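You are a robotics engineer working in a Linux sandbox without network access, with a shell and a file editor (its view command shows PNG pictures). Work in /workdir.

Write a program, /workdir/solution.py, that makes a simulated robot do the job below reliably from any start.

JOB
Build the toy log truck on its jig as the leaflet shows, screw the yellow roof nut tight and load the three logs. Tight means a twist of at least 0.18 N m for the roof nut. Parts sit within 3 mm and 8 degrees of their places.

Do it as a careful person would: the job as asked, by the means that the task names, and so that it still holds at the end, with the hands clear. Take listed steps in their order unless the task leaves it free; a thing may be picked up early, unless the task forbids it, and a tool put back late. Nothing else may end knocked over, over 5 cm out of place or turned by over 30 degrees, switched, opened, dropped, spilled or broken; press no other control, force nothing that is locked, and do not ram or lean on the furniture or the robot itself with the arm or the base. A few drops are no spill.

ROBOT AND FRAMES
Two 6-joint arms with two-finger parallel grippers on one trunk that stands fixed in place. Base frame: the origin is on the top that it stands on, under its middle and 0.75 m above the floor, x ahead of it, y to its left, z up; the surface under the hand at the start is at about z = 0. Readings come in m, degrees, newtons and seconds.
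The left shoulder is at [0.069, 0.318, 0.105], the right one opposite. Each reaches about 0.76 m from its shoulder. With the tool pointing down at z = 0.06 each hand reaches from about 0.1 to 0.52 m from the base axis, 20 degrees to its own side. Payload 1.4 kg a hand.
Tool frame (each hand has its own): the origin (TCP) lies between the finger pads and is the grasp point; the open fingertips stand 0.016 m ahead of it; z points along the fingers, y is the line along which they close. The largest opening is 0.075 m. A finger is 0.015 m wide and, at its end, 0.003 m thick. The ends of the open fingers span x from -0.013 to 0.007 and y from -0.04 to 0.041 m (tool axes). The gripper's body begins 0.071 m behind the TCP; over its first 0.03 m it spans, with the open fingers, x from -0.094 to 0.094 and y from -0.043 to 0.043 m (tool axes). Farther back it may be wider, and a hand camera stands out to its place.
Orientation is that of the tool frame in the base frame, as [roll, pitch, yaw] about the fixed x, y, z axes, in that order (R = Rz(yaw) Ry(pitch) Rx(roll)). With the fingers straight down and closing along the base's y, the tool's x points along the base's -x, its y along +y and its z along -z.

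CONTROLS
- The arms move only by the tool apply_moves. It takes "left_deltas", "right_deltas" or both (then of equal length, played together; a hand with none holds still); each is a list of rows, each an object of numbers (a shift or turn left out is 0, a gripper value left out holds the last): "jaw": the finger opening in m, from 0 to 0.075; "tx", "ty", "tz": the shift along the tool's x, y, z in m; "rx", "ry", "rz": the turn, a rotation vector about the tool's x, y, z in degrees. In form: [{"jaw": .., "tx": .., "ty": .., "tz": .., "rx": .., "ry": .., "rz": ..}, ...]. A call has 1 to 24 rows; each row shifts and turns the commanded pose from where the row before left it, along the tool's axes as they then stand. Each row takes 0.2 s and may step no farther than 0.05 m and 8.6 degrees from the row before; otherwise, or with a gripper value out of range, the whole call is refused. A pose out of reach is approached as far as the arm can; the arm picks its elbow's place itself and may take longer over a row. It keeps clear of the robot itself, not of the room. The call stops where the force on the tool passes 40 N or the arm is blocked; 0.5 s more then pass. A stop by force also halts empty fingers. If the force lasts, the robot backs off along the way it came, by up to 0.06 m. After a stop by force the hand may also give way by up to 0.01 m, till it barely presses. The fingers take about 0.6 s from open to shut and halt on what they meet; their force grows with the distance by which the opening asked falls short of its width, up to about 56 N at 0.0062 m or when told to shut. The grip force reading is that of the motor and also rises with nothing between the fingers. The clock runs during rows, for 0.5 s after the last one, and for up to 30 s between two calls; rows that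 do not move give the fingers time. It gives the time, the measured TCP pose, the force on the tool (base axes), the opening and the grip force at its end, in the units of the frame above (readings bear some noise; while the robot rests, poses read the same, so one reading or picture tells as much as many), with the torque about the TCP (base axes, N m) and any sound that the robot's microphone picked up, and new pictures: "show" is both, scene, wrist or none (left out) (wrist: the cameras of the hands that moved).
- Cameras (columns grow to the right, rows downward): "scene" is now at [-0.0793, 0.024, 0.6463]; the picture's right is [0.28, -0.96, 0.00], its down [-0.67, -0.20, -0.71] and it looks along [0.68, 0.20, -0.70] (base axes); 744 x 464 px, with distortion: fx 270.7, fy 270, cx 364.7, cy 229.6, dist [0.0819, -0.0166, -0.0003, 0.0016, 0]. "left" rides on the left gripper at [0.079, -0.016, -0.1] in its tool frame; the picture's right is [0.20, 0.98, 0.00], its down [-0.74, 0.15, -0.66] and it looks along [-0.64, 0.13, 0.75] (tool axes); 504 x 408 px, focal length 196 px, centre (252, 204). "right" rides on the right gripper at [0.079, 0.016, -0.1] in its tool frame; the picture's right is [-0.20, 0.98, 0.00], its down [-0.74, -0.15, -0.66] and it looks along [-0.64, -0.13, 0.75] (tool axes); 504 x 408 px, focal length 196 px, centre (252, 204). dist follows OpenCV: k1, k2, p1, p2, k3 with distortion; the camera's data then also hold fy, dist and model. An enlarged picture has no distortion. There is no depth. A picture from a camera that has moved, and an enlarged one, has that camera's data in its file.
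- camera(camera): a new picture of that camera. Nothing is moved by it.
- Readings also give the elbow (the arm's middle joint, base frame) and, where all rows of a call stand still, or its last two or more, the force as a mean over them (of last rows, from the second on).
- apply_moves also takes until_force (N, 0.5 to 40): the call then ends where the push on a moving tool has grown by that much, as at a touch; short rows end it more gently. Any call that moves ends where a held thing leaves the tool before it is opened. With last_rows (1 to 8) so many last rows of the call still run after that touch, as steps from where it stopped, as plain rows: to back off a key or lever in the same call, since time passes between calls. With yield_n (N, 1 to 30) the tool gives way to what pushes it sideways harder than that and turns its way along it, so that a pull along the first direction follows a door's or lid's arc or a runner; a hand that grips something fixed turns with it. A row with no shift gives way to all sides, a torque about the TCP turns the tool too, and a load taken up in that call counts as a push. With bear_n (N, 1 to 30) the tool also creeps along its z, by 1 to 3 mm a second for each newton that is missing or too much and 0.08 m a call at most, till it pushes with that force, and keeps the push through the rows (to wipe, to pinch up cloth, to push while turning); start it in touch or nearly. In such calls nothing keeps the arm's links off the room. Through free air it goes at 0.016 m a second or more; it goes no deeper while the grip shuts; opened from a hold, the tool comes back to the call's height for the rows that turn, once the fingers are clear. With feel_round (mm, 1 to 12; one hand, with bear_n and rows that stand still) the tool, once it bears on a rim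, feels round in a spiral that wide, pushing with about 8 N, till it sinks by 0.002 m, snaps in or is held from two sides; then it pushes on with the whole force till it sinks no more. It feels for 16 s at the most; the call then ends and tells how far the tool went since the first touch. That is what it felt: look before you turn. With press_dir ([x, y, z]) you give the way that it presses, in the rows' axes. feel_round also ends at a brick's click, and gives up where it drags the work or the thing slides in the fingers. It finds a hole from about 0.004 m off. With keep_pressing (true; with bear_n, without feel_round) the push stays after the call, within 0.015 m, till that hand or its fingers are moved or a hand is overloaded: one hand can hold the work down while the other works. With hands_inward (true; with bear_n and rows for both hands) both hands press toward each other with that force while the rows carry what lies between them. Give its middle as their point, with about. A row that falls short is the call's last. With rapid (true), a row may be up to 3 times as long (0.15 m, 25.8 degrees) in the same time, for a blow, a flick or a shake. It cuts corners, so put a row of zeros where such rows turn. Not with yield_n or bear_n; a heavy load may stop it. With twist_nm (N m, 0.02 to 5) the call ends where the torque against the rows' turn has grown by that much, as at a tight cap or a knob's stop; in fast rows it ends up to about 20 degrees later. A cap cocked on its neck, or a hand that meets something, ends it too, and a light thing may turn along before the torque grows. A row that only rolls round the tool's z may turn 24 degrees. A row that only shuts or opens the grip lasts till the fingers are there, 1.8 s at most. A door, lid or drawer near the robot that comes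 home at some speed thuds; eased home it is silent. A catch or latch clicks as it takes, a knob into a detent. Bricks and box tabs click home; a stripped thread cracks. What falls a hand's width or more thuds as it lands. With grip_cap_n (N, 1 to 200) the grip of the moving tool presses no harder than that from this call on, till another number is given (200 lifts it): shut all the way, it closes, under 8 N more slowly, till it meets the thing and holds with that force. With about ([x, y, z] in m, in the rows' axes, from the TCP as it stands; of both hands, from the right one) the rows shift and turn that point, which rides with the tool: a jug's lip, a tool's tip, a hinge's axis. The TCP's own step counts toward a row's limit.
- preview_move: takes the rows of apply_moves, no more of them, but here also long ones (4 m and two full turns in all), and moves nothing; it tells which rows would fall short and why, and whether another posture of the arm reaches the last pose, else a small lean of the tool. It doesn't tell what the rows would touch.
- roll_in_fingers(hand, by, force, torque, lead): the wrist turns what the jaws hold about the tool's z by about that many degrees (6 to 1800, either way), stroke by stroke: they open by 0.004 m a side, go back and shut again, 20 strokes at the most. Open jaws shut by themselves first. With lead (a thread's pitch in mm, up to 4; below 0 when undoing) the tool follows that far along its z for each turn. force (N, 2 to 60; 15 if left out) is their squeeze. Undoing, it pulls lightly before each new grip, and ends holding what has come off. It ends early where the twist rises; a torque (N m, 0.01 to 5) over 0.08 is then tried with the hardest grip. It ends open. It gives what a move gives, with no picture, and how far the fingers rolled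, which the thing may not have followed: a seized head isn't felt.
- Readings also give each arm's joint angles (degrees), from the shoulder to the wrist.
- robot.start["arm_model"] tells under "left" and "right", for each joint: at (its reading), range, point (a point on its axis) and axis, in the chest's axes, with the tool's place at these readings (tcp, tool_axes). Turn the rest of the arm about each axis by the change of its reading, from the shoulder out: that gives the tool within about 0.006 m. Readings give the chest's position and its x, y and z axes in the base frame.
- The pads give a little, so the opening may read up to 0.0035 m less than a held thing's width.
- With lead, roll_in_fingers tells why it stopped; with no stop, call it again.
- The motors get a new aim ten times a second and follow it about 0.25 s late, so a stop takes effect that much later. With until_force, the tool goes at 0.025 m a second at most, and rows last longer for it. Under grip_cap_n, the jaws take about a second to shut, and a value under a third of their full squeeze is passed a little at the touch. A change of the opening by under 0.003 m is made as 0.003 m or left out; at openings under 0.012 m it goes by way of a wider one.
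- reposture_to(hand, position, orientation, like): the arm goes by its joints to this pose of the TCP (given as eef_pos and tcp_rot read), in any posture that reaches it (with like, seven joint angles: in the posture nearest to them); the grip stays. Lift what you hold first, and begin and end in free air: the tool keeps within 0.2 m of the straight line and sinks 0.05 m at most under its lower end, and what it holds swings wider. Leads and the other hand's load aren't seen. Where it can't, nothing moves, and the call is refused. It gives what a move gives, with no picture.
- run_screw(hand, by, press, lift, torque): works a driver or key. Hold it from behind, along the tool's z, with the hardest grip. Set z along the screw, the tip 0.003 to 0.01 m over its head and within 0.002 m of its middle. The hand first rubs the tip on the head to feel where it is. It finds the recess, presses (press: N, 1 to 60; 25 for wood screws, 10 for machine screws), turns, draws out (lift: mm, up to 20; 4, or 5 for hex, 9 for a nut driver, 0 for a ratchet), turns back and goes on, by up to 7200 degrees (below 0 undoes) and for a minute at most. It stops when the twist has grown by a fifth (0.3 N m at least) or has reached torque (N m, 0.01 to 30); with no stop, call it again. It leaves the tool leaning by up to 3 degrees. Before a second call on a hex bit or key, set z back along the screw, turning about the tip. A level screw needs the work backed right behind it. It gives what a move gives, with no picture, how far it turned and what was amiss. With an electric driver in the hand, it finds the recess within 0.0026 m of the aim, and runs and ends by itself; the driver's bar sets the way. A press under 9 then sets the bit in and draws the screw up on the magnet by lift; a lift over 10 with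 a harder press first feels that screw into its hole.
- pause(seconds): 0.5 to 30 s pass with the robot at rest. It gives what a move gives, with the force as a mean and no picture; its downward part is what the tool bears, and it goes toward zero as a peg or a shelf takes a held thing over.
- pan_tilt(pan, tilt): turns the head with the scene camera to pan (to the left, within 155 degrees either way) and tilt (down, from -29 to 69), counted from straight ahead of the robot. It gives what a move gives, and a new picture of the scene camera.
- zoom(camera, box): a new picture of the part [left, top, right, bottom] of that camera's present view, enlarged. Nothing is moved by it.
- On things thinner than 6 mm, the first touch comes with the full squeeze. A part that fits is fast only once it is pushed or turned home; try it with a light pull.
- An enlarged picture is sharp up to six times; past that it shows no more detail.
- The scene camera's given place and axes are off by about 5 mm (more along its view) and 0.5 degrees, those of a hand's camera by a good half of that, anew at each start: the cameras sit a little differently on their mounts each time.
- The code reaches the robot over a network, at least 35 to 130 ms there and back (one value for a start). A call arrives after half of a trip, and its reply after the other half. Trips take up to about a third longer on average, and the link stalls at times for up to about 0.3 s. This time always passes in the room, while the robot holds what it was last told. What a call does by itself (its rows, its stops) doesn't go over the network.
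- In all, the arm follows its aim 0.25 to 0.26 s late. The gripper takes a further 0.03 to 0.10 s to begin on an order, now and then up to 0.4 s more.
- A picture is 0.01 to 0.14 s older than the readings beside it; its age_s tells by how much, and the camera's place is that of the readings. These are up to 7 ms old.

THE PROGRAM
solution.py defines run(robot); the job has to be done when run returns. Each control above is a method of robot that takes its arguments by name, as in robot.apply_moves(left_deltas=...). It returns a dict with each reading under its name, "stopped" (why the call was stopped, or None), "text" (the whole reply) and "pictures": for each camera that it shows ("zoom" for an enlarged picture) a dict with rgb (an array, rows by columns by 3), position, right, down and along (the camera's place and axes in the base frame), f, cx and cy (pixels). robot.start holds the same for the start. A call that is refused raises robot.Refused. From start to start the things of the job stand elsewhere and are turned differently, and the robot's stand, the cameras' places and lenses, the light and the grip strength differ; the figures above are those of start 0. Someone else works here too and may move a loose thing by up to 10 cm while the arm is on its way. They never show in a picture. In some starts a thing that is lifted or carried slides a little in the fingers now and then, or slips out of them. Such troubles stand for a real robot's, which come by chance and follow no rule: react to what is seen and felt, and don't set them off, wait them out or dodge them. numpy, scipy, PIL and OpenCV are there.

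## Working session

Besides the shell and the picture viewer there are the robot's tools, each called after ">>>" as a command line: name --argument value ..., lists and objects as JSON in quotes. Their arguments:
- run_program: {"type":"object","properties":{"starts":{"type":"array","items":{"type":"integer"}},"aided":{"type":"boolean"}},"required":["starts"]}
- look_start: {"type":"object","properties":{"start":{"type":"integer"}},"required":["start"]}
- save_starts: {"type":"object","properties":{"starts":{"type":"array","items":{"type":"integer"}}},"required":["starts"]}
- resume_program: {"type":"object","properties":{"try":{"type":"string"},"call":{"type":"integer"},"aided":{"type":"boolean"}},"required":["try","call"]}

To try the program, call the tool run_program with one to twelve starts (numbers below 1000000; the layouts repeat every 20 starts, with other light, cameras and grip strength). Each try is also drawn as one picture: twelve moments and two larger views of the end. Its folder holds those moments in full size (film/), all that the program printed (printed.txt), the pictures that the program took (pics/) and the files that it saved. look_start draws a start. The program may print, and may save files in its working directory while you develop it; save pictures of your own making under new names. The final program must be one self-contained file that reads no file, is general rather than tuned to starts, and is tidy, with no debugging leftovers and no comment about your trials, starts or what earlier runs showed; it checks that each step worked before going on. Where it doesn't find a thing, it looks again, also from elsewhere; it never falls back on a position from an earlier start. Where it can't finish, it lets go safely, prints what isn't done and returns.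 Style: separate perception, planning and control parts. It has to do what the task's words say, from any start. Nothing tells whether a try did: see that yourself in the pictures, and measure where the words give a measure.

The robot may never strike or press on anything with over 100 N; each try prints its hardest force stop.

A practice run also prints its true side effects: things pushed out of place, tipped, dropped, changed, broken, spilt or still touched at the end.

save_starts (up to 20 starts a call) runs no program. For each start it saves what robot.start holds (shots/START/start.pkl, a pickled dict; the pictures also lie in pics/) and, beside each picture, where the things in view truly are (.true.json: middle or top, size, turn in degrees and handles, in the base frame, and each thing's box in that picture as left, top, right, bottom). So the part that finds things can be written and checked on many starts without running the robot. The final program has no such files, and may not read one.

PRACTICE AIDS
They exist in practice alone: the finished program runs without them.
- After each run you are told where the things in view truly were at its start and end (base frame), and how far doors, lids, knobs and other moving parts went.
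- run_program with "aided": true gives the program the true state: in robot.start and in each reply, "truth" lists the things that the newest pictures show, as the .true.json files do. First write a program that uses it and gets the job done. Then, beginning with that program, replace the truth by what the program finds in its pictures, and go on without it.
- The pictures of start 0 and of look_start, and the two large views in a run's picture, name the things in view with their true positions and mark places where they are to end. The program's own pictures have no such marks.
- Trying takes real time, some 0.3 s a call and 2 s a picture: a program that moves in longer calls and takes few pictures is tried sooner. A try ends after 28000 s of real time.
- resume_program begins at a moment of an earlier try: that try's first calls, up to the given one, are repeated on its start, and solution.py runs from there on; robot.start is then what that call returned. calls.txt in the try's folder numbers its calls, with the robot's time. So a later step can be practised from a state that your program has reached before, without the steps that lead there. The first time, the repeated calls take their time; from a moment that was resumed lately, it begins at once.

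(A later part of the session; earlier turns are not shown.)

```bash
cd /workdir && cat src/i_planner.py src/j_arm.py
```

```text
# ======================================================================================================
# Planning: grasps, and ways for the hand
# ======================================================================================================

LIFT = 40 * MM
TAKING_ROOM, LEAVING_ROOM = 7.5 * MM, 3.0 * MM
GRIP_DEPTHS = {2.0: 0.0, 6.0: 0.1, 9.0: 0.3, 11.0: 0.8, 12.5: 2.0}
JOINT_MARGIN = 4 * DEG


class Mishap(Exception):
    """A step did not work out."""


@dataclass(eq=False)
class Grasp:
    """The tool's pose in the frame of the thing that it holds, and the point between the pads."""
    tool: np.ndarray
    point: np.ndarray
    width: float
    cost: float

    def opening(self, room):
        return round(float(np.clip(self.width + 2 * room, 0.014, 0.075)), 3)

    def turned(self, symmetry):
        return Grasp(symmetry @ self.tool, transform(symmetry, self.point), self.width, self.cost)

    def slid(self, thing):
        """The grasp as it is now that the held thing has slid and turned between the pads."""
        planned = inverse(self.tool)
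        step = difference(thing.kind.twin(thing.pose, planned), planned) * (1, 0, 1, 0, 1, 0)
        return Grasp(inverse(nudged(planned, step)), self.point, self.width, 0.0)


@lru_cache(maxsize=None)
def grasps_of(kind):
    grasps, angles = [], np.arange(0, 360, 10 if len(kind.symmetries) >= ROUND else 3) * DEG
    for grip, sign, (depth, cost) in itertools.product(kind.grips, (-1, 1), GRIP_DEPTHS.items()):
        closing, point = sign * grip.closing, np.multiply(grip.point, MM)
        ways = [rotation(closing * angle) @ np.roll(closing, 1) for angle in angles]
        for along in ways if grip.along is None else [grip.along]:
            axes = np.column_stack([cross(closing, along), closing, along])
            tool = frame(point + axes @ (grip.inset, 0, -depth) * MM, axes)
            grasps.append(Grasp(tool, point, grip.width * MM, grip.cost + cost))
    return grasps


@lru_cache(maxsize=None)
def fits_between_pads(kind, grasp):
    return gap(hand_shape(round(grasp.width + 1.5 * MM, 4)), grasp.tool, [(kind.shape, np.eye(4))], MM) > 0


class Station:
    """A pose at which a thing is taken or left, with the cost of each grasp there in each of the thing's symmetries.

    The costs begin as lower bounds, and take in collisions and sight only as the search comes to them.
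    """

    def __init__(self, bench, thing, grasps, pose, room=TAKING_ROOM, lift=LIFT, most_lean=75 * DEG):
        self.bench, self.thing, self.grasps, self.pose, self.room, self.lift = bench, thing, grasps, pose, room, lift
        tools = pose @ np.array(thing.kind.symmetries) @ np.array([grasp.tool for grasp in self.grasps])[:, None]
        lean = np.arccos(np.clip(-tools[..., 2, 2], -1, 1))
        possible = lean < most_lean
        tools, hand = tools[possible], hand_shape(self.grasps[0].opening(room))
        outermost = hand.points[ConvexHull(hand.points).vertices]
        floor = (tools[:, 2, :3] @ outermost.T).min(1) + tools[:, 2, 3] - bench.level(pose[:3, 3])
        joints, lifted = (bench.hand.joints_for(raised(tools, height)) for height in (0, 0.75 * lift))
        margin = np.minimum(bench.kinematics.margin(joints), bench.kinematics.margin(lifted))
        costs = ((lean[possible] / 0.6) ** 2 + (joints[:, 5] / 3) ** 2
                 + np.maximum(1.5 - margin / (10 * DEG), 0) + np.maximum(1 - floor / (3 * MM), 0))
        self.costs = np.full(lean.shape, np.inf, np.float32)
        self.costs[possible] = np.where((margin > JOINT_MARGIN) & (floor > 0), costs, np.inf)
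        self.costs += np.float32([[grasp.cost / 2] for grasp in self.grasps])
        self.checked = np.zeros(lean.shape, bool)
        self.least, self.doubt = self.costs.min(1), 0.0

    def best(self, index):
        return self.grasps[index].turned(self.thing.kind.symmetries[self.costs[index].argmin()])

    def confirm(self, index):
        """Whether a grasp's least cost was final. If not it is worked out, and the hope for the others sinks a little."""
        entry = index, self.costs[index].argmin()
        if self.checked[entry]:
            return True
        self.checked[entry] = True
        if fits_between_pads(self.thing.kind, self.grasps[index]):
            self.costs[entry] += self.surroundings_cost(self.best(index)) - self.doubt
        else:
            self.costs[index] = np.inf
        if np.isfinite(self.costs[entry]):
            self.doubt += 0.015
            self.costs[~self.checked] += 0.015
        self.least = self.costs.min(1)
        return False

    def surroundings_cost(self, grasp):
        """What a grasp loses by passing close to other things, and by their hiding the thing from the hand camera."""
        bench, shape, hand = self.bench, self.thing.shape, hand_shape(grasp.opening(self.room))
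        tool, bodies, room = self.pose @ grasp.tool, bench.obstacles(self.thing), 8 * MM
        for height in np.linspace(0, self.lift, 3 + int(self.lift / 0.04)):
            pose = raised(tool, height)
            room = gap(hand, pose, bodies + bench.own_limbs(pose), room)
            if room < 1.2 * MM or gap(hand, pose, [(shape, self.pose), *bench.ground()], MM) < 0:
                return np.inf
        points, eye = transform(self.pose, shape.probes[::3]), transform(tool, bench.mount[:3, 3])
        hidden = np.any([other.hides(transform(inverse(pose), points), transform(inverse(pose), eye))
                         for other, pose in bodies], 0)
        return (1 - room / (8 * MM)) * 2 + hidden.mean() * 2


class InHand:
    """Stands for the station of a thing that is already held, by the first of the grasps."""

    def __init__(self, grasps):
        self.grasps, self.least = grasps, np.r_[0, np.full(len(grasps) - 1, np.inf)]

    def best(self, index):
        return self.grasps[index]

    def confirm(self, _):
        return True


@dataclass
class Transfer:
    """How a thing is taken, and the hand's pose where it is left: on its seat, or on the mat to be taken anew."""
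    grasp: Grasp
    hand: np.ndarray
    destination: np.ndarray
    direct: bool

    @classmethod
    def of(cls, take, leave, index, direct):
        return cls(take.best(index), leave.pose @ leave.best(index).tool, leave.pose, direct)


def cheapest_chain(start, layers, goal):
    """The cheapest hops from start to goal through one (leave, take, cost) of each layer: (take, leave, grasp index)."""
    while True:
        holding, choices = goal.least, []
        for layer in reversed(layers):
            onward = np.array([take.least for _, take, _ in layer]) + holding
            totals = np.array([leave.least + cost for leave, _, cost in layer]) + onward.min(1)[:, None]
            choices.insert(0, (totals.argmin(0), onward.argmin(1)))
            holding = totals.min(0)
        take, index, hops = start, (start.least + holding).argmin(), []
        if not np.isfinite(start.least[index] + holding[index]):
            return None
        for layer, (stop_for, grasp_after) in zip(layers, choices):
            hops.append((take, layer[stop_for[index]][0], index))
            take, index = layer[stop_for[index]][1], grasp_after[stop_for[index]]
        hops.append((take, goal, index))
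        if all([station.confirm(index) for take, leave, index in hops for station in (take, leave)]):
            return hops


class Planner:
    def __init__(self, bench):
        self.bench, self.kinematics = bench, bench.kinematics

    def seat_station(self, thing, seat, grasps):
        return Station(self.bench, thing, grasps, raised(self.bench.seat_pose(seat), seat.drop * MM), LEAVING_ROOM,
                       (seat.gates[0] - seat.drop + 10) * MM, (15 if seat.screwed else 75) * DEG)

    def transfer(self, thing, seat, held_by=None):
        """The next hop that brings a thing to its seat, by way of up to two stops on the mat if need be."""
        grasps = ([held_by] if held_by else []) + grasps_of(thing.kind)
        start = InHand(grasps) if held_by else Station(self.bench, thing, grasps, thing.world())
        goal = self.seat_station(thing, seat, grasps)
        hops = cheapest_chain(start, [], goal)
        if hops is None:
            stops = self.stops(thing, grasps)
            hops = stops and (cheapest_chain(start, [stops], goal) or cheapest_chain(start, [stops, stops], goal))
        if not hops:
            raise Mishap(f"no way is found to bring the {seat.name} from where it is to its place")
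        return Transfer.of(*hops[0], direct=len(hops) == 1)

    def grip_in_place(self, thing, seat):
        """How the hand can hold a thing that is on its seat."""
        station = self.seat_station(thing, seat, grasps_of(thing.kind))
        hops = cheapest_chain(station, [], station)
        if hops is None:
            raise Mishap(f"the {seat.name} cannot be gripped in its place")
        return Transfer.of(*hops[0], direct=True)

    def setting_down(self, thing, grasp):
        """A way to be rid of a held thing at a free spot: in a steady rest if there is one, else as it hangs."""
        stops = self.stops(thing, [grasp])
        hops = stops and cheapest_chain(InHand([grasp]), [stops], InHand([grasp]))
        if hops:
            return Transfer.of(*hops[0], direct=False)
        spot, hand = self.free_spot(thing), self.bench.hand.pose
        hand = shifted(hand, np.r_[spot[:2] - thing.middle()[:2], spot[2] - self.lowest(hand)])
        return Transfer(grasp, hand, hand @ thing.pose, False)

    def free_spot(self, thing):
        """The place on the mat with the most room round it, within easy reach."""
        bench = self.bench
        x, y = (np.arange(-size / 2 + 50, size / 2 - 49, 20) * MM for size in MAT_SIZE)
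        spots = transform(bench.one(MAT).pose, [(*spot, MAT_TOP * MM) for spot in itertools.product(x, y)])
        points = np.vstack([transform(pose, shape.probes[::5]) for shape, pose in bench.obstacles(thing)])
        room = np.linalg.norm(spots[:, None, :2] - points[:, :2], axis=2).min(1)
        reach = np.linalg.norm((spots - self.kinematics.base)[:, :2], axis=1)
        return spots[np.argmax(np.minimum(room, thing.shape.radius + 0.09) - 0.5 * np.maximum(np.abs(reach - 0.32) - 0.04, 0))]

    def stops(self, thing, grasps):
        """(leave, take, cost) for each steady way to put a thing down at a free spot."""
        bench, shape, spot, stops = self.bench, thing.shape, self.free_spot(thing), []
        for rest in (rest for rest in thing.kind.rests if rest.period or rest.forgives):
            for yaw in np.arange(0, max(rest.period, 1), 30) * DEG:
                pose = rest.pose(0, 0, spot[2], yaw)
                pose = shifted(pose, (spot - transform(pose, shape.middle)) * (1, 1, 0))
                if gap(shape, pose, bench.obstacles(thing)) < 12 * MM:
                    continue
                take = Station(bench, thing, grasps, pose)
                stops.append((take, take, 0.0))
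                for way in np.arange(0, 360, 90 if rest.period else 30) * DEG if rest.forgives else ():
                    leaning = nudged(pose, np.r_[0, 0, 0, rotation(Z * (yaw + way)) @ X * rest.forgives * DEG])
                    leaning = raised(leaning, spot[2] - transform(leaning, shape.points)[:, 2].min())
                    stops.append((Station(bench, thing, grasps, leaning), take, 1.0))
        return stops

    def reachable(self, poses, margin=DEG):
        return self.kinematics.margin(self.bench.hand.joints_for(np.asarray(poses))) > margin

    def leaned(self, pose, pivot, margin):
        """The pose with the fingers leaning outward, about a point, as far as the joints need to keep a margin."""
        axis = cross(unit((pose[:3, 3] - self.kinematics.base) * (1, 1, 0)), Z)
        poses = np.array([turned_about(pose, pivot, axis * lean * DEG) for lean in (*range(9), *range(9, 60, 3))])
        return poses[np.argmax(self.reachable(poses, margin))]

    def lifted(self, pose, height):
        """The pose at a height, unless it is higher already."""
        pose = raised(pose, max(height - pose[2, 3], 0))
        return self.leaned(pose, pose[:3, 3], JOINT_MARGIN)

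    def line(self, start, end):
        step = difference(end, start)
        count = int(np.linalg.norm(step[:3]) / 0.012 + np.linalg.norm(step[3:]) / (6 * DEG)) + 1
        return [nudged(start, step * share) for share in np.arange(1, count + 1) / count]

    def swing(self, start, end):
        """Poses along which all joints turn evenly."""
        first, last = self.kinematics.inverse(start), self.kinematics.inverse(end)
        count = int(np.abs(last - first) @ (0.35, 0.3, 0.3, 0.1, 0.1, 0.12) / 0.014) + 1
        return [self.kinematics.forward(first + (last - first) * share) for share in np.arange(1, count + 1) / count]

    def room(self, pose, limit):
        """The room round the hand and what it holds."""
        bench, held = self.bench, self.bench.held()
        bodies = bench.obstacles(held) + bench.own_limbs(pose) + bench.ground()
        limit = gap(hand_shape(round(bench.opening, 3)), pose, bodies, limit)
        return limit if held is None else gap(held.shape, pose @ held.pose, bodies, limit)

    def lowest(self, pose):
        """The height of the lowest point of the hand and what it holds."""
        held = self.bench.held()
        bodies = [(hand_shape(0.075), pose)] + ([] if held is None else [(held.shape, pose @ held.pose)])
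        return min(transform(body_pose, shape.points)[:, 2].min() for shape, body_pose in bodies)

    def stroke(self, pose, point):
        """How far the hand can turn from a pose about the upright through a point: (clockwise, anticlockwise)."""
        limits = []
        for way in (-1, 1):
            angles = way * np.arange(0, 120, 4) * DEG
            poses = np.array([turned_about(raised(pose, 2 * MM), point, Z * angle) for angle in angles])
            limits.append(angles[max(np.cumprod(self.reachable(poses, JOINT_MARGIN)).sum() - 1, 0)])
        return limits

    def way_up(self, rise):
        start = self.bench.hand.pose
        return [self.lifted(start, start[2, 3] + height) for height in np.linspace(0, rise, 5)[1:]]

    def route(self, goal):
        """Poses that lead the hand to a goal: up, across and down. It crosses above things that it may not know of."""
        start = self.bench.hand.pose
        step = difference(goal, start)
        if np.linalg.norm(step[:2]) < 10 * MM and np.linalg.norm(step[3:]) < 12 * DEG:
            return self.line(start, goal)
        unknown = 0.085 if self.bench.one(CHASSIS) else 0.15
        first_room, last_room = (self.room(pose, 0.012) - 1.5 * MM for pose in (start, goal))
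        for wanted, height in itertools.product((0.018, 0.009), np.arange(0.1, 0.32, 0.015)):
            first, last = self.lifted(start, height), self.lifted(goal, height)
            up, down = self.line(start, first), self.line(last, goal)
            if min(self.lowest(first), self.lowest(last)) > unknown and self.reachable([first, last, *down]).all():
                across = self.swing(first, last)
                needs = [(pose, wanted) for pose in across] + [(pose, first_room) for pose in up]
                if all(self.room(pose, need) >= need for pose, need in needs + [(pose, last_room) for pose in down]):
                    return up + across + down
        raise Mishap("the hand has no free way")


# ======================================================================================================
# Control: the working arm
# ======================================================================================================

class Arm:
    """Brings the true hand to poses. `aim` is the commanded pose, which the soft joints trail by droop and friction."""
    FRICTION = 0.17 * DEG

    def __init__(self, robot, bench):
        self.robot, self.bench, self.hand, self.kinematics = robot, bench, bench.hand, bench.kinematics
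        self.reply, self.aim, self.droop = robot.start, tool_reading(robot.start), np.zeros(6)

    def _note(self, reply):
        self.reply, self.bench.opening = reply, reply["left_width"]
        self.bench.belief.move_hand(self.hand, tool_reading(reply))

    def _rows(self, aims, smooth):
        """Rows that pass through the aims; if `smooth`, those that one row can span are skipped."""
        def span(aim):
            length, angle = distance(aim, last)
            return max(length / 0.035, angle / (8.4 * DEG))

        rows, last = [], self.aim
        for aim, following in zip(aims, [*aims[1:], None]):
            if smooth and following is not None and span(following) < 1:
                continue
            count = int(span(aim)) + 1
            step = difference(aim, last) / count
            for _ in range(count):
                local = step.reshape(2, 3) @ last[:3, :3]
                rows.append(dict(zip(("tx", "ty", "tz", "rx", "ry", "rz"), np.r_[local[0], local[1] / DEG].tolist())))
                last = nudged(last, step)
        return rows + [{}]

    def _play(self, joint_aims, smooth, **options):
        """Commands the joints through a series of angles. Any stop but one by a twist that was asked for is a mishap."""
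        if self.kinematics.margin(joint_aims).min() < -5 * DEG:
            raise Mishap("a pose is out of reach")
        aims = [self.kinematics.forward(joints) for joints in joint_aims]
        rows = self._rows(aims, smooth)
        for first in range(0, len(rows), 24):
            self._note(self.robot.apply_moves(left_deltas=rows[first:first + 24], **options))
            if self.reply["stopped"] or "out of reach" in self.reply["text"]:
                self.aim = tool_reading(self.reply)
                if "torque" in (self.reply["stopped"] or ""):
                    return
                raise Mishap(f"the arm was stopped ({self.reply['stopped'] or 'out of reach'})")
        self.aim = aims[-1]

    def follow(self, poses, free=True, smooth=True, **options):
        """Moves through true hand poses in one go, learning the droop if in free air: the step still missing."""
        joints = np.array([self.hand.joints, *(self.hand.joints_for(pose) for pose in poses)])
        aims = joints[1:] + self.droop
        aims[-1] += self.FRICTION * np.tanh((joints[-1] - joints[-2]) / (0.2 * DEG))
        self._play(aims, smooth, **options)
        if free:
            trust = min(0.25 + np.abs(joints[-1] - joints[0]).max() / (30 * DEG), 0.75)
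            self.droop += trust * np.clip(joints[-1] - self.hand.joints, -DEG / 2, DEG / 2)
        return difference(poses[-1], self.hand.pose)

    def settle(self, pose, tolerance=0.8 * MM, tries=3):
        """Corrects in free air until the hand is at a pose."""
        for _ in range(tries):
            length, angle = distance(pose, self.hand.pose)
            if length < tolerance and angle < 0.5 * DEG:
                break
            self.follow([pose])

    def lower(self, pose, stride, give):
        """Comes straight down onto a pose in strides, till the hand stays back by more than `give`: the lag."""
        drop, lag = self.hand.pose[2, 3] - pose[2, 3], 0.0
        for height in np.linspace(drop, 0, max(int(drop / stride), 0) + 2)[1:]:
            lag = -self.follow([raised(pose, height)], free=False)[2]
            if lag > give:
                return lag + height
        return lag

    def wiggle(self, pose, sway):
        """Comes down onto a pose while circling and twisting a little, which eases a part over the bevel of its hole."""
        poses, start = [], difference(self.hand.pose, pose)
        for share in np.linspace(0, 1, 24)[1:]:
            phase, size = 6 * np.pi * share, sway * min(1, 6 * share, 6 * (1 - share))
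            circling = np.array([np.cos(phase), np.sin(phase), 0, 0, 0, 8 * np.sin(phase * 2 / 3)])
            poses.append(nudged(pose, start * max(1 - share / 0.7, 0) + size * circling))
        self.follow(poses, free=False, smooth=False)

    def ease(self, pose):
        """Stops pressing: commands a pose at the height that the hand has."""
        self.follow([raised(pose, self.hand.pose[2, 3] - pose[2, 3])], free=False)

    def twist(self):
        """The torque with which the hand turns clockwise, seen from above."""
        return self.reply["left_moment"][2]

    def jaw(self, opening):
        if opening == 0 or abs(opening - self.bench.opening) > 2 * MM:
            self._note(self.robot.apply_moves(left_deltas=[{"jaw": float(opening)}]))
```

```bash
cd /workdir && cat src/d_parts.py src/e_detect.py
```

```text
# ======================================================================================================
# The kit: each part's x points to the truck's front and its z up; round parts lie along their z
# ======================================================================================================

MAT_SIZE, MAT_TOP, JIG_HEIGHT, RACK_TOP = (350.0, 920.0), 11.0, 14.0, 12.0
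GROOVES = (-93.0, -33.0, 92.0)
POST_X, POST_TOP, PEG_X, PEG_TOP = 42.0, 109.0, 112.0, 48.0
CHASSIS_TOP, AXLE_HEIGHT = 18.0, 11.0
DECK_X, DECK_TOP, LOAD_X, STAKE_DEPTH = 1.0, 16.0, -63.0, 13.4
STAKE_HOLES = [(x, y) for x in (-21.0, -105.0) for y in (22.8, -22.8)]
HOOD_SOCKET_X, HOOD_HOLE_X, HOOD_TOP = 12.0, -7.8, 28.4
CAB_SHOULDER, BOSS_TOP, ROOF_TOP, STACK_PEG = 52.0, 64.1, 15.0, 12.0
HOLE, UNDERCUT, NUT_LOBES = 4.3, 1.7, 12


def mat_shape():
    x, y = np.outer(MAT_SIZE, (-0.5, 0.5))
    return Shape().solid(block(x, y, (0, MAT_TOP)), "mat", edges=False).marking(rectangle(x, y, MAT_TOP), Z, "mat")


def leaflet_shape():
    sheet = [(x, y, z) for x, z in ((0, 0), (151, 262), (190, 0)) for y in (-210, 210)]
    return Shape().solid(sheet, "white", edges=False).marking([sheet[i] for i in (0, 1, 3, 2)], (-0.87, 0, 0.5), "white")


def rack_shape():
    return Shape().solid(block((-125, 125), (-11, 11), (0, RACK_TOP)), "pine")


def jig_shape():
    """The blocks round the chassis, in the chassis's frame."""
    shape, heights = Shape(), (-JIG_HEIGHT, 11)
    for way in (-1, 1):
        shape.solid(block((7, 52), (30 * way, 38 * way), heights), "pine")
        shape.solid(block((126 * way, 134 * way), (-21, 21), heights), "pine")
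    return shape


def chassis_shape():
    shape, sides = Shape(), (-28, 28)
    ends = [-124] + [x + side * 4.33 for x in GROOVES for side in (-1, 1)] + [124]
    for span in zip(ends[::2], ends[1::2]):
        shape.solid(block(span, sides, (0, CHASSIS_TOP), 2), "brown")
    shape.solid(block((-123, 123), sides, (0, 7)), "brown", edges=False)
    for x in GROOVES:
        shape.marking(rectangle((x - 4.33, x + 4.33), sides, 7), Z, "brown")
    shape.solid(turned([(3.9, CHASSIS_TOP), (3.9, POST_TOP - 1.2), (2.7, POST_TOP)], POST_X), "steel")
    return shape.solid(block((PEG_X - 6, PEG_X + 6), (-6, 6), (CHASSIS_TOP, PEG_TOP), 1.6), "brown")


def deck_shape():
    shape = Shape().solid(block((-129, 129), (-30, 30), (UNDERCUT, DECK_TOP)), "wood")
    shape.marking(square(6.35, DECK_TOP, PEG_X - DECK_X), Z, "wood")
    for x, y in STAKE_HOLES + [(POST_X - DECK_X, 0)]:
        shape.marking(circle(HOLE, DECK_TOP, x, y), Z, "wood")
    return shape


def hood_shape():
    side = [(-29.1, 23, UNDERCUT), (29.1, 23, UNDERCUT), (29.1, 23, 20.2), (25.9, 23, 24.5), (-29.1, 23, 24.5),
            (-29.1, 19.6, HOOD_TOP), (22.9, 19.6, HOOD_TOP)]
    shape = Shape().solid([(x, way * y, z) for x, y, z in side for way in (-1, 1)], "green")
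    shape.marking(circle(HOLE, HOOD_TOP, HOOD_HOLE_X), Z, "green")
    front = [circle(3.5, 0, y, 12.5, 16) for y in (-16.6, 16.6)] + [rectangle((-11.1, 11.1), (4.5, 19.2), 0)]
    for patch in front:
        shape.marking([(29.3, y, z) for y, z, _ in patch], X, "green")
    return shape


def cab_shape():
    shape = Shape().solid(block((-27, 27), (-27, 27), (2, CAB_SHOULDER)), "green")
    shape.solid(block((-8.9, 8.9), (-8.9, 8.9), (CAB_SHOULDER, BOSS_TOP), 1.7), "wood")
    shape.marking(circle(HOLE, BOSS_TOP), Z, "wood")
    window = [(27.2, y, z) for y, z, _ in rectangle((-19.2, 19.2), (27.9, 46.4), 0)]
    for quarters in range(4):
        shape.marking(quarter_turn(window, quarters), quarter_turn(X, quarters), "green")
    return shape


def roof_shape():
    shape = Shape().solid(block((-28.8, 28.8), (-28.8, 28.8), (UNDERCUT, ROOF_TOP), 1.4), "orange")
    return shape.marking(square(9.35, ROOF_TOP), Z, "orange")


def nut_shape():
    shape = Shape().solid(turned([(14.5, 0), (14.5, 17.8), (11, 20.4), (5.5, 22)]), "yellow", crease=60)
    return shape.marking(circle(6.3, 0), -Z, "yellow")


def stack_shape():
    shape = Shape().solid(turned([(2.3, 0), (3.9, 2), (3.9, STACK_PEG)]), "black")
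    shape.solid(turned([(7, STACK_PEG), (7, 34)]), "black")
    return shape.solid(turned([(7, 34), (9.5, 40), (9.5, 44)]), "black")


def stake_shape():
    return Shape().solid(turned([(2.5, 0), (3.95, 2.3), (3.95, 53.7), (2.5, 56)]), "glossy red")


def log_shape():
    return Shape().solid(turned([(8, -62), (9, -61), (9, 61), (8, 62)]), "log")


def wheels_shape():
    shape = Shape().solid(turned([(3.95, -31.1), (3.95, 31.1)]), "wood")
    for way in (-1, 1):
        tyre = [(20.6, 31.1 * way), (23.9, 34.1 * way), (23.9, 43.1 * way), (20.6, 46.1 * way)]
        shape.solid(turned(tyre, corners=48), "black").marking(circle(13.1, 46.3 * way), way * Z, "black")
    return shape


@dataclass(eq=False)
class Rest:
    """A way to lie on a level surface; it looks the same again after a turn by `period` degrees.

    Let go while it leans by up to `forgives` degrees, the thing still falls into this rest.
    """
    axes: np.ndarray
    height: float
    period: float = 360
    forgives: float = 0
    rarity: float = 0.0

    def pose(self, x, y, level, yaw):
        return frame((x, y, level + self.height * MM), rotation(Z * yaw) @ self.axes)


@dataclass(eq=False)
class Grip:
    """Where the pads can close: a point in millimetres, the direction of closing, and the width there.

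    The fingers may come from any side, unless `along` gives their direction. A thing that can roll
    between the pads is taken `inset` millimetres farther from their edge.
    """
    point: tuple
    closing: np.ndarray
    width: float
    cost: float = 0.0
    along: np.ndarray = None
    inset: float = 0.0


@dataclass(eq=False)
class Kind:
    """A sort of thing. It is spotted by its main paint, which covers the solids `spotted`."""
    name: str
    shape: Shape
    paint: str
    rests: list
    grips: list = field(default_factory=list)
    count: int = 1
    symmetries: list = field(default_factory=lambda: [np.eye(4)])
    spotted: slice = field(default_factory=lambda: slice(None))

    def __post_init__(self):
        for rest in self.rests[1:]:
            rest.rarity = 0.08

    def twin(self, pose, like):
        """Of the poses in which the thing looks as it does at `pose`, the one turned most like another."""
        twin = max((pose @ symmetry for symmetry in self.symmetries), key=lambda twin: np.sum((twin * like)[:3, :3]))
        if len(self.symmetries) >= ROUND:
            twin[:3, :3] = rotation_between(like[:3, 2], twin[:3, 2]) @ like[:3, :3]
        return twin


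def spins(count, flip_height=None):
    """Turns about z, and if asked the same again end over end."""
    turns = [turn(Z, 2 * np.pi * step / count) for step in range(count)]
    if flip_height is not None:
        turns += [spin @ frame((0, 0, 2 * flip_height * MM), FLIPPED) for spin in turns]
    return turns


ROUND = 36
UPRIGHT, FLIPPED = np.eye(3), rotation(X * np.pi)
ON_SIDE = {way: rotation(axis * np.pi / 2) for way, axis in {"+y": -X, "-y": X, "+x": Y, "-x": -Y}.items()}

TABLE = Shape().solid(block((-100, 800), (-600, 1100), (-20, 0)), "wood")
MAT = Kind("mat", mat_shape(), "mat", [Rest(UPRIGHT, 0, 180)])
LEAFLET = Kind("leaflet", leaflet_shape(), "white", [Rest(UPRIGHT, -MAT_TOP)])
RACK = Kind("stake rack", rack_shape(), "pine", [Rest(UPRIGHT, 0, 180)], symmetries=spins(2))
CHASSIS = Kind("chassis", chassis_shape(), "brown", [Rest(UPRIGHT, JIG_HEIGHT)], spotted=slice(4))
JIG = Kind("jig", jig_shape(), "pine", [])
WHEELS = Kind("wheel set", wheels_shape(), "black", [Rest(ON_SIDE["+x"], 24, 180, 30), Rest(UPRIGHT, 46, 0)],
              [Grip((15, 0, 38.6), Z, 15, along=-X), Grip((0, 0, 38.6), Y, 47.8, 1.5)], 3, spins(ROUND, 0), slice(1, 2))
DECK = Kind("deck", deck_shape(), "wood", [Rest(UPRIGHT, 0)],
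            [Grip((x, 0, 9), Y, 60, abs(x) / 20) for x in (0, 5, 10, 16)])
HOOD = Kind("hood", hood_shape(), "green",
            [Rest(UPRIGHT, 0, 360, 30), *(Rest(ON_SIDE[side], 23 if "y" in side else 29) for side in ON_SIDE)],
            [Grip((0, 0, 15), Y, 46), Grip((0, 0, 13), X, 58.2, 0.3)])
CAB = Kind("cab", cab_shape(), "green", [Rest(UPRIGHT, 0, 90, 30), Rest(ON_SIDE["+x"], 27)],
           [Grip((0, 0, 42), Y, 54), Grip((0, 0, 32), Y, 54, 0.2)], 1, spins(4), slice(1))
ROOF = Kind("roof", roof_shape(), "orange", [Rest(UPRIGHT, 0, 90, 30)],
            [Grip((x, 0, 10.5), Y, 57.6, x / 20) for x in (0, 10, 19)], 1, spins(4))
NUT = Kind("roof nut", nut_shape(), "yellow", [Rest(UPRIGHT, 0, 0, 30), Rest(ON_SIDE["+x"], 14.5)],
           [Grip((0, 0, 10), Y, 29, inset=3)], 1, spins(ROUND))
STACK = Kind("exhaust stack", stack_shape(), "black",
             [Rest(UPRIGHT, 0, 0), Rest(rotation(Y * 83 * DEG), 4, 360, 30), Rest(FLIPPED, 44, 0)],
             [Grip((0, 0, 42), Y, 19), Grip((0, 0, 25), Y, 14)], 1, spins(ROUND))
STAKE = Kind("stake", stake_shape(), "red", [Rest(UPRIGHT, 0, 0), Rest(ON_SIDE["+x"], 4, 180)],
             [Grip((0, 0, 46), Y, 7.9), Grip((0, 0, 36), Y, 7.9, 0.3)], 4, spins(ROUND, 28))
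LOG = Kind("log", log_shape(), "log", [Rest(ON_SIDE["+x"], 9, 180)],
           [Grip((0, 0, z), Y, 18, z / 20) for z in (0, 10, 20)], 3, spins(ROUND, 0))


@dataclass(eq=False)
class Seat:
    """A part's place on the truck, as a pose in the frame of the part `base`.

    On its way down the part must be in line at the heights `gates`, and it is let go at the height `drop`.
    Its point `lead` is the one that is held up if it misses.
    """
    name: str
    kind: Kind
    base: Kind
    place: tuple
    gates: tuple
    axes: np.ndarray = field(default_factory=lambda: UPRIGHT)
    drop: float = 0.0
    lead: tuple = (0, 0, 0)
    screwed: bool = False

    @property
    def pose(self):
        return frame(np.multiply(self.place, MM), self.axes)


def leaflet_steps():
    """The seats in the leaflet's order; the chassis already lies in the jig."""
    deck_top = CHASSIS_TOP + DECK_TOP
    roof_top = deck_top + CAB_SHOULDER + ROOF_TOP
    return [
        *(Seat(f"{which} wheel set", WHEELS, CHASSIS, (x, 0, AXLE_HEIGHT), (11,), ON_SIDE["+y"])
          for which, x in zip(("rear", "middle", "front"), GROOVES)),
        Seat("deck", DECK, CHASSIS, (DECK_X, 0, CHASSIS_TOP), (POST_TOP - CHASSIS_TOP, PEG_TOP - CHASSIS_TOP),
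             lead=(PEG_X - DECK_X, 0, 0)),
        Seat("hood", HOOD, CHASSIS, (PEG_X - HOOD_SOCKET_X, 0, deck_top), (PEG_TOP - deck_top,)),
        Seat("cab", CAB, CHASSIS, (POST_X, 0, deck_top), (POST_TOP - deck_top, HOOD_TOP)),
        Seat("roof", ROOF, CAB, (0, 0, CAB_SHOULDER), (BOSS_TOP - CAB_SHOULDER,)),
        Seat("roof nut", NUT, CHASSIS, (POST_X, 0, roof_top), (POST_TOP - roof_top,), screwed=True),
        Seat("exhaust stack", STACK, HOOD, (HOOD_HOLE_X, 0, HOOD_TOP - STACK_PEG), (STACK_PEG,)),
        *(Seat(f"stake {number}", STAKE, DECK, (x, y, DECK_TOP - STAKE_DEPTH), (STAKE_DEPTH,))
          for number, (x, y) in enumerate(STAKE_HOLES, 1)),
        *(Seat(f"log {number}", LOG, DECK, (LOAD_X, y, DECK_TOP + z), (49 - z,), ON_SIDE["+x"], drop)
          for number, (y, z, drop) in enumerate(((9.2, 9, 0), (-9.2, 9, 14), (0, 24.5, 3)), 1)),
    ]


def finger_points(opening, way, rings):
    """Corners of a finger's cross-sections, each (z, least x, most x, inner y, outer y)."""
    return [(x, way * (y + opening / MM / 2), z) for z, x0, x1, y0, y1 in rings for x in (x0, x1) for y in (y0, y1)]


FINGER = ((13.5, -2.7, 7.8, -0.4, 3.0), (-4.0, -20.5, 7.8, 0.45, 4.6), (-40.0, -50.6, 7.8, 2.2, 18.9))
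FINGER_ENVELOPE = ((16, -7, 8, 0, 3.2), (-6, -28, 8, 0.5, 5.6), (-30, -50, 8, 1.6, 16), (-50, -68, 8, 2.5, 25),
                   (-78, -94, 10, 2.5, 25))


def finger_shape(opening):
    """The fingers' outline as the hand camera sees it, in the tool frame."""
    shape = Shape()
    for way, first in itertools.product((-1, 1), range(len(FINGER) - 1)):
        shape.solid(finger_points(opening, way, FINGER[first:first + 2]), "black", crease=180)
    heights = shape.points[shape.pairs, 2]
    shape.keep_edges((np.ptp(heights, axis=1) > 0) | (heights[:, 0] > 0))
    return shape


@lru_cache(maxsize=None)
def hand_shape(opening, with_camera=True):
    """The room that the whole hand takes, in the tool frame."""
    shape = Shape()
    for way, first in itertools.product((-1, 1), range(len(FINGER_ENVELOPE) - 1)):
        shape.solid(finger_points(opening, way, FINGER_ENVELOPE[first:first + 2]), "black")
    shape.solid(block((-94, 10), (-46, 46), (-92, -65)), "black")
    shape.solid(turned([(32, -92), (32, -200)], -44.5, corners=8), "black")
    if with_camera:
        shape.solid(block((-20, 70), (-21, 0), (-122, -96)), "black")
        shape.solid(block((64, 98), (-30, -2), (-120, -84)), "black")
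    return shape


# ======================================================================================================
# Perception: finding things whose place is not known
# ======================================================================================================

RESTING = spread((15, 15, 0.3), (0.2, 0.2, 10))


def find_mat(view):
    """The mat's pose and colour: the rectangle of its size that is bluest against the table round it."""
    cell, best = 4 * MM, (-np.inf,)
    grid = (np.mgrid[0:420, 0:420].transpose(1, 2, 0) - 210) * cell
    size = np.round(np.array(MAT_SIZE[::-1]) * MM / cell).astype(int)
    shades = tones(view.smooth)
    blueness = np.clip(np.median(shades[..., 1:].sum(2)) - shades[..., 1:].sum(2), -0.15, 0.45)
    for yaw in np.arange(-90, 90, 1.5) * DEG:
        plan = frame((0.35, 0.15, 0), rotation(Z * yaw))
        points = transform(plan, np.dstack([grid, np.full(grid.shape[:2], MAT_TOP * MM)]))
        pixels, depths = view.project(points)
        seen = np.float32(view.contains(pixels) & (depths > 0))
        blue = cv2.remap(blueness, np.float32(pixels), None, cv2.INTER_LINEAR) * seen
        (inner, inner_count), (whole, whole_count) = (
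            [cv2.boxFilter(image, -1, size + extra, normalize=False) for image in (blue, seen)] for extra in (0, 10))
        score = inner / size.prod() - (whole - inner + 0.3 * 500) / (whole_count - inner_count + 500)
        if score.max() > best[0]:
            middle = points[np.unravel_index(score.argmax(), score.shape)]
            best = score.max(), frame(middle * (1, 1, 0), plan[:3, :3])
    return (best[1], mat_colour(view, best[1], ())) if best[0] > 0.08 else None


def mat_colour(view, mat_pose, screens):
    """The bare mat's colour in a view, if enough of it shows."""
    points = view.on_level((np.mgrid[0:16, 0:12].reshape(2, -1).T + 0.5) / (16, 12) * view.size, MAT_TOP * MM)
    local = transform(inverse(mat_pose), points)
    points = points[np.all(np.abs(local[:, :2]) < np.array(MAT_SIZE) * MM / 2 - 0.015, 1) & (view.project(points)[1] > 0)]
    for shape, pose in screens:
        points = points[~shape.hides(transform(inverse(pose), points), transform(inverse(pose), view.pose[:3, 3]))]
    if len(points) < 12:
        return None
    colours = view.read(view.project(points)[0])
    return np.median(colours[colours[:, 2] / colours[:, 0] >= np.median(colours[:, 2] / colours[:, 0])], 0)


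def paint_blobs(view, paint, zone):
    """(middle, half size, area) of each patch of a paint within a mask."""
    likely = view.paint_map(list(PAINTS).index(paint))[MAP_BORDER:-MAP_BORDER, MAP_BORDER:-MAP_BORDER]
    mask = cv2.morphologyEx(np.uint8(likely > 0.6) & zone, cv2.MORPH_OPEN, np.ones((3, 3), np.uint8))
    stats = cv2.connectedComponentsWithStats(mask)[2][1:]
    return [(row[:2] + row[2:4] / 2, row[2:4].max() / 2, row[4]) for row in stats]


def paint_cover(view, kind, pose):
    """The share of a thing's silhouette that has its paint."""
    mask = view.silhouette(kind.shape.solids[kind.spotted], pose) > 0
    likely = view.paint_map(list(PAINTS).index(kind.paint))[MAP_BORDER:-MAP_BORDER, MAP_BORDER:-MAP_BORDER]
    return likely[mask].sum() / max(mask.sum(), 1)


def detect(view, kind, rest, level_at, zone, screens):
    """Fits of a kind, lying in one way on the mat or the table, to the patches of its paint."""
    painted = np.vstack([solid.points for solid in kind.shape.solids[kind.spotted]])
    anchor = (painted.min(0) + painted.max(0)) / 2
    fits = []
    for middle, half_size, area in paint_blobs(view, kind.paint, zone):
        height = transform(rest.pose(0, 0, 0, 0), anchor)[2]
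        level = level_at(view.on_level(middle, height + MAT_TOP * MM / 2))
        place = view.on_level(middle, height + level)
        if not 0.05 < view.project(place)[1] < 1.3:
            continue
        poses = [rest.pose(0, 0, level, yaw * DEG) for yaw in np.arange(0, max(rest.period, 1), 6)]
        poses = [shifted(pose, place - transform(pose, anchor)) for pose in poses]
        areas = [cv2.contourArea(cv2.convexHull(np.float32(view.project(transform(pose, painted))[0]))) for pose in poses]
        if not 0.3 * min(areas) < area < 4.5 * max(areas):
            continue
        factor = max(kind.shape.radius * view.scale(place) / 45, 1)
        coarse = view.reduced(factor)
        found = [slide(coarse, kind.shape, pose, RESTING, 0.7 * half_size / factor + 5) for pose in poses]
        found.sort(key=lambda item: -item[0])
        for score, pose in found[:5]:
            if score > max(0.15, 0.75 * found[0][0]):
                prior = Fit(pose, RESTING)
                fits.append(refine(view, kind.shape, prior, refine(coarse, kind.shape, prior, pose, screens).pose, screens))
    return fits
```

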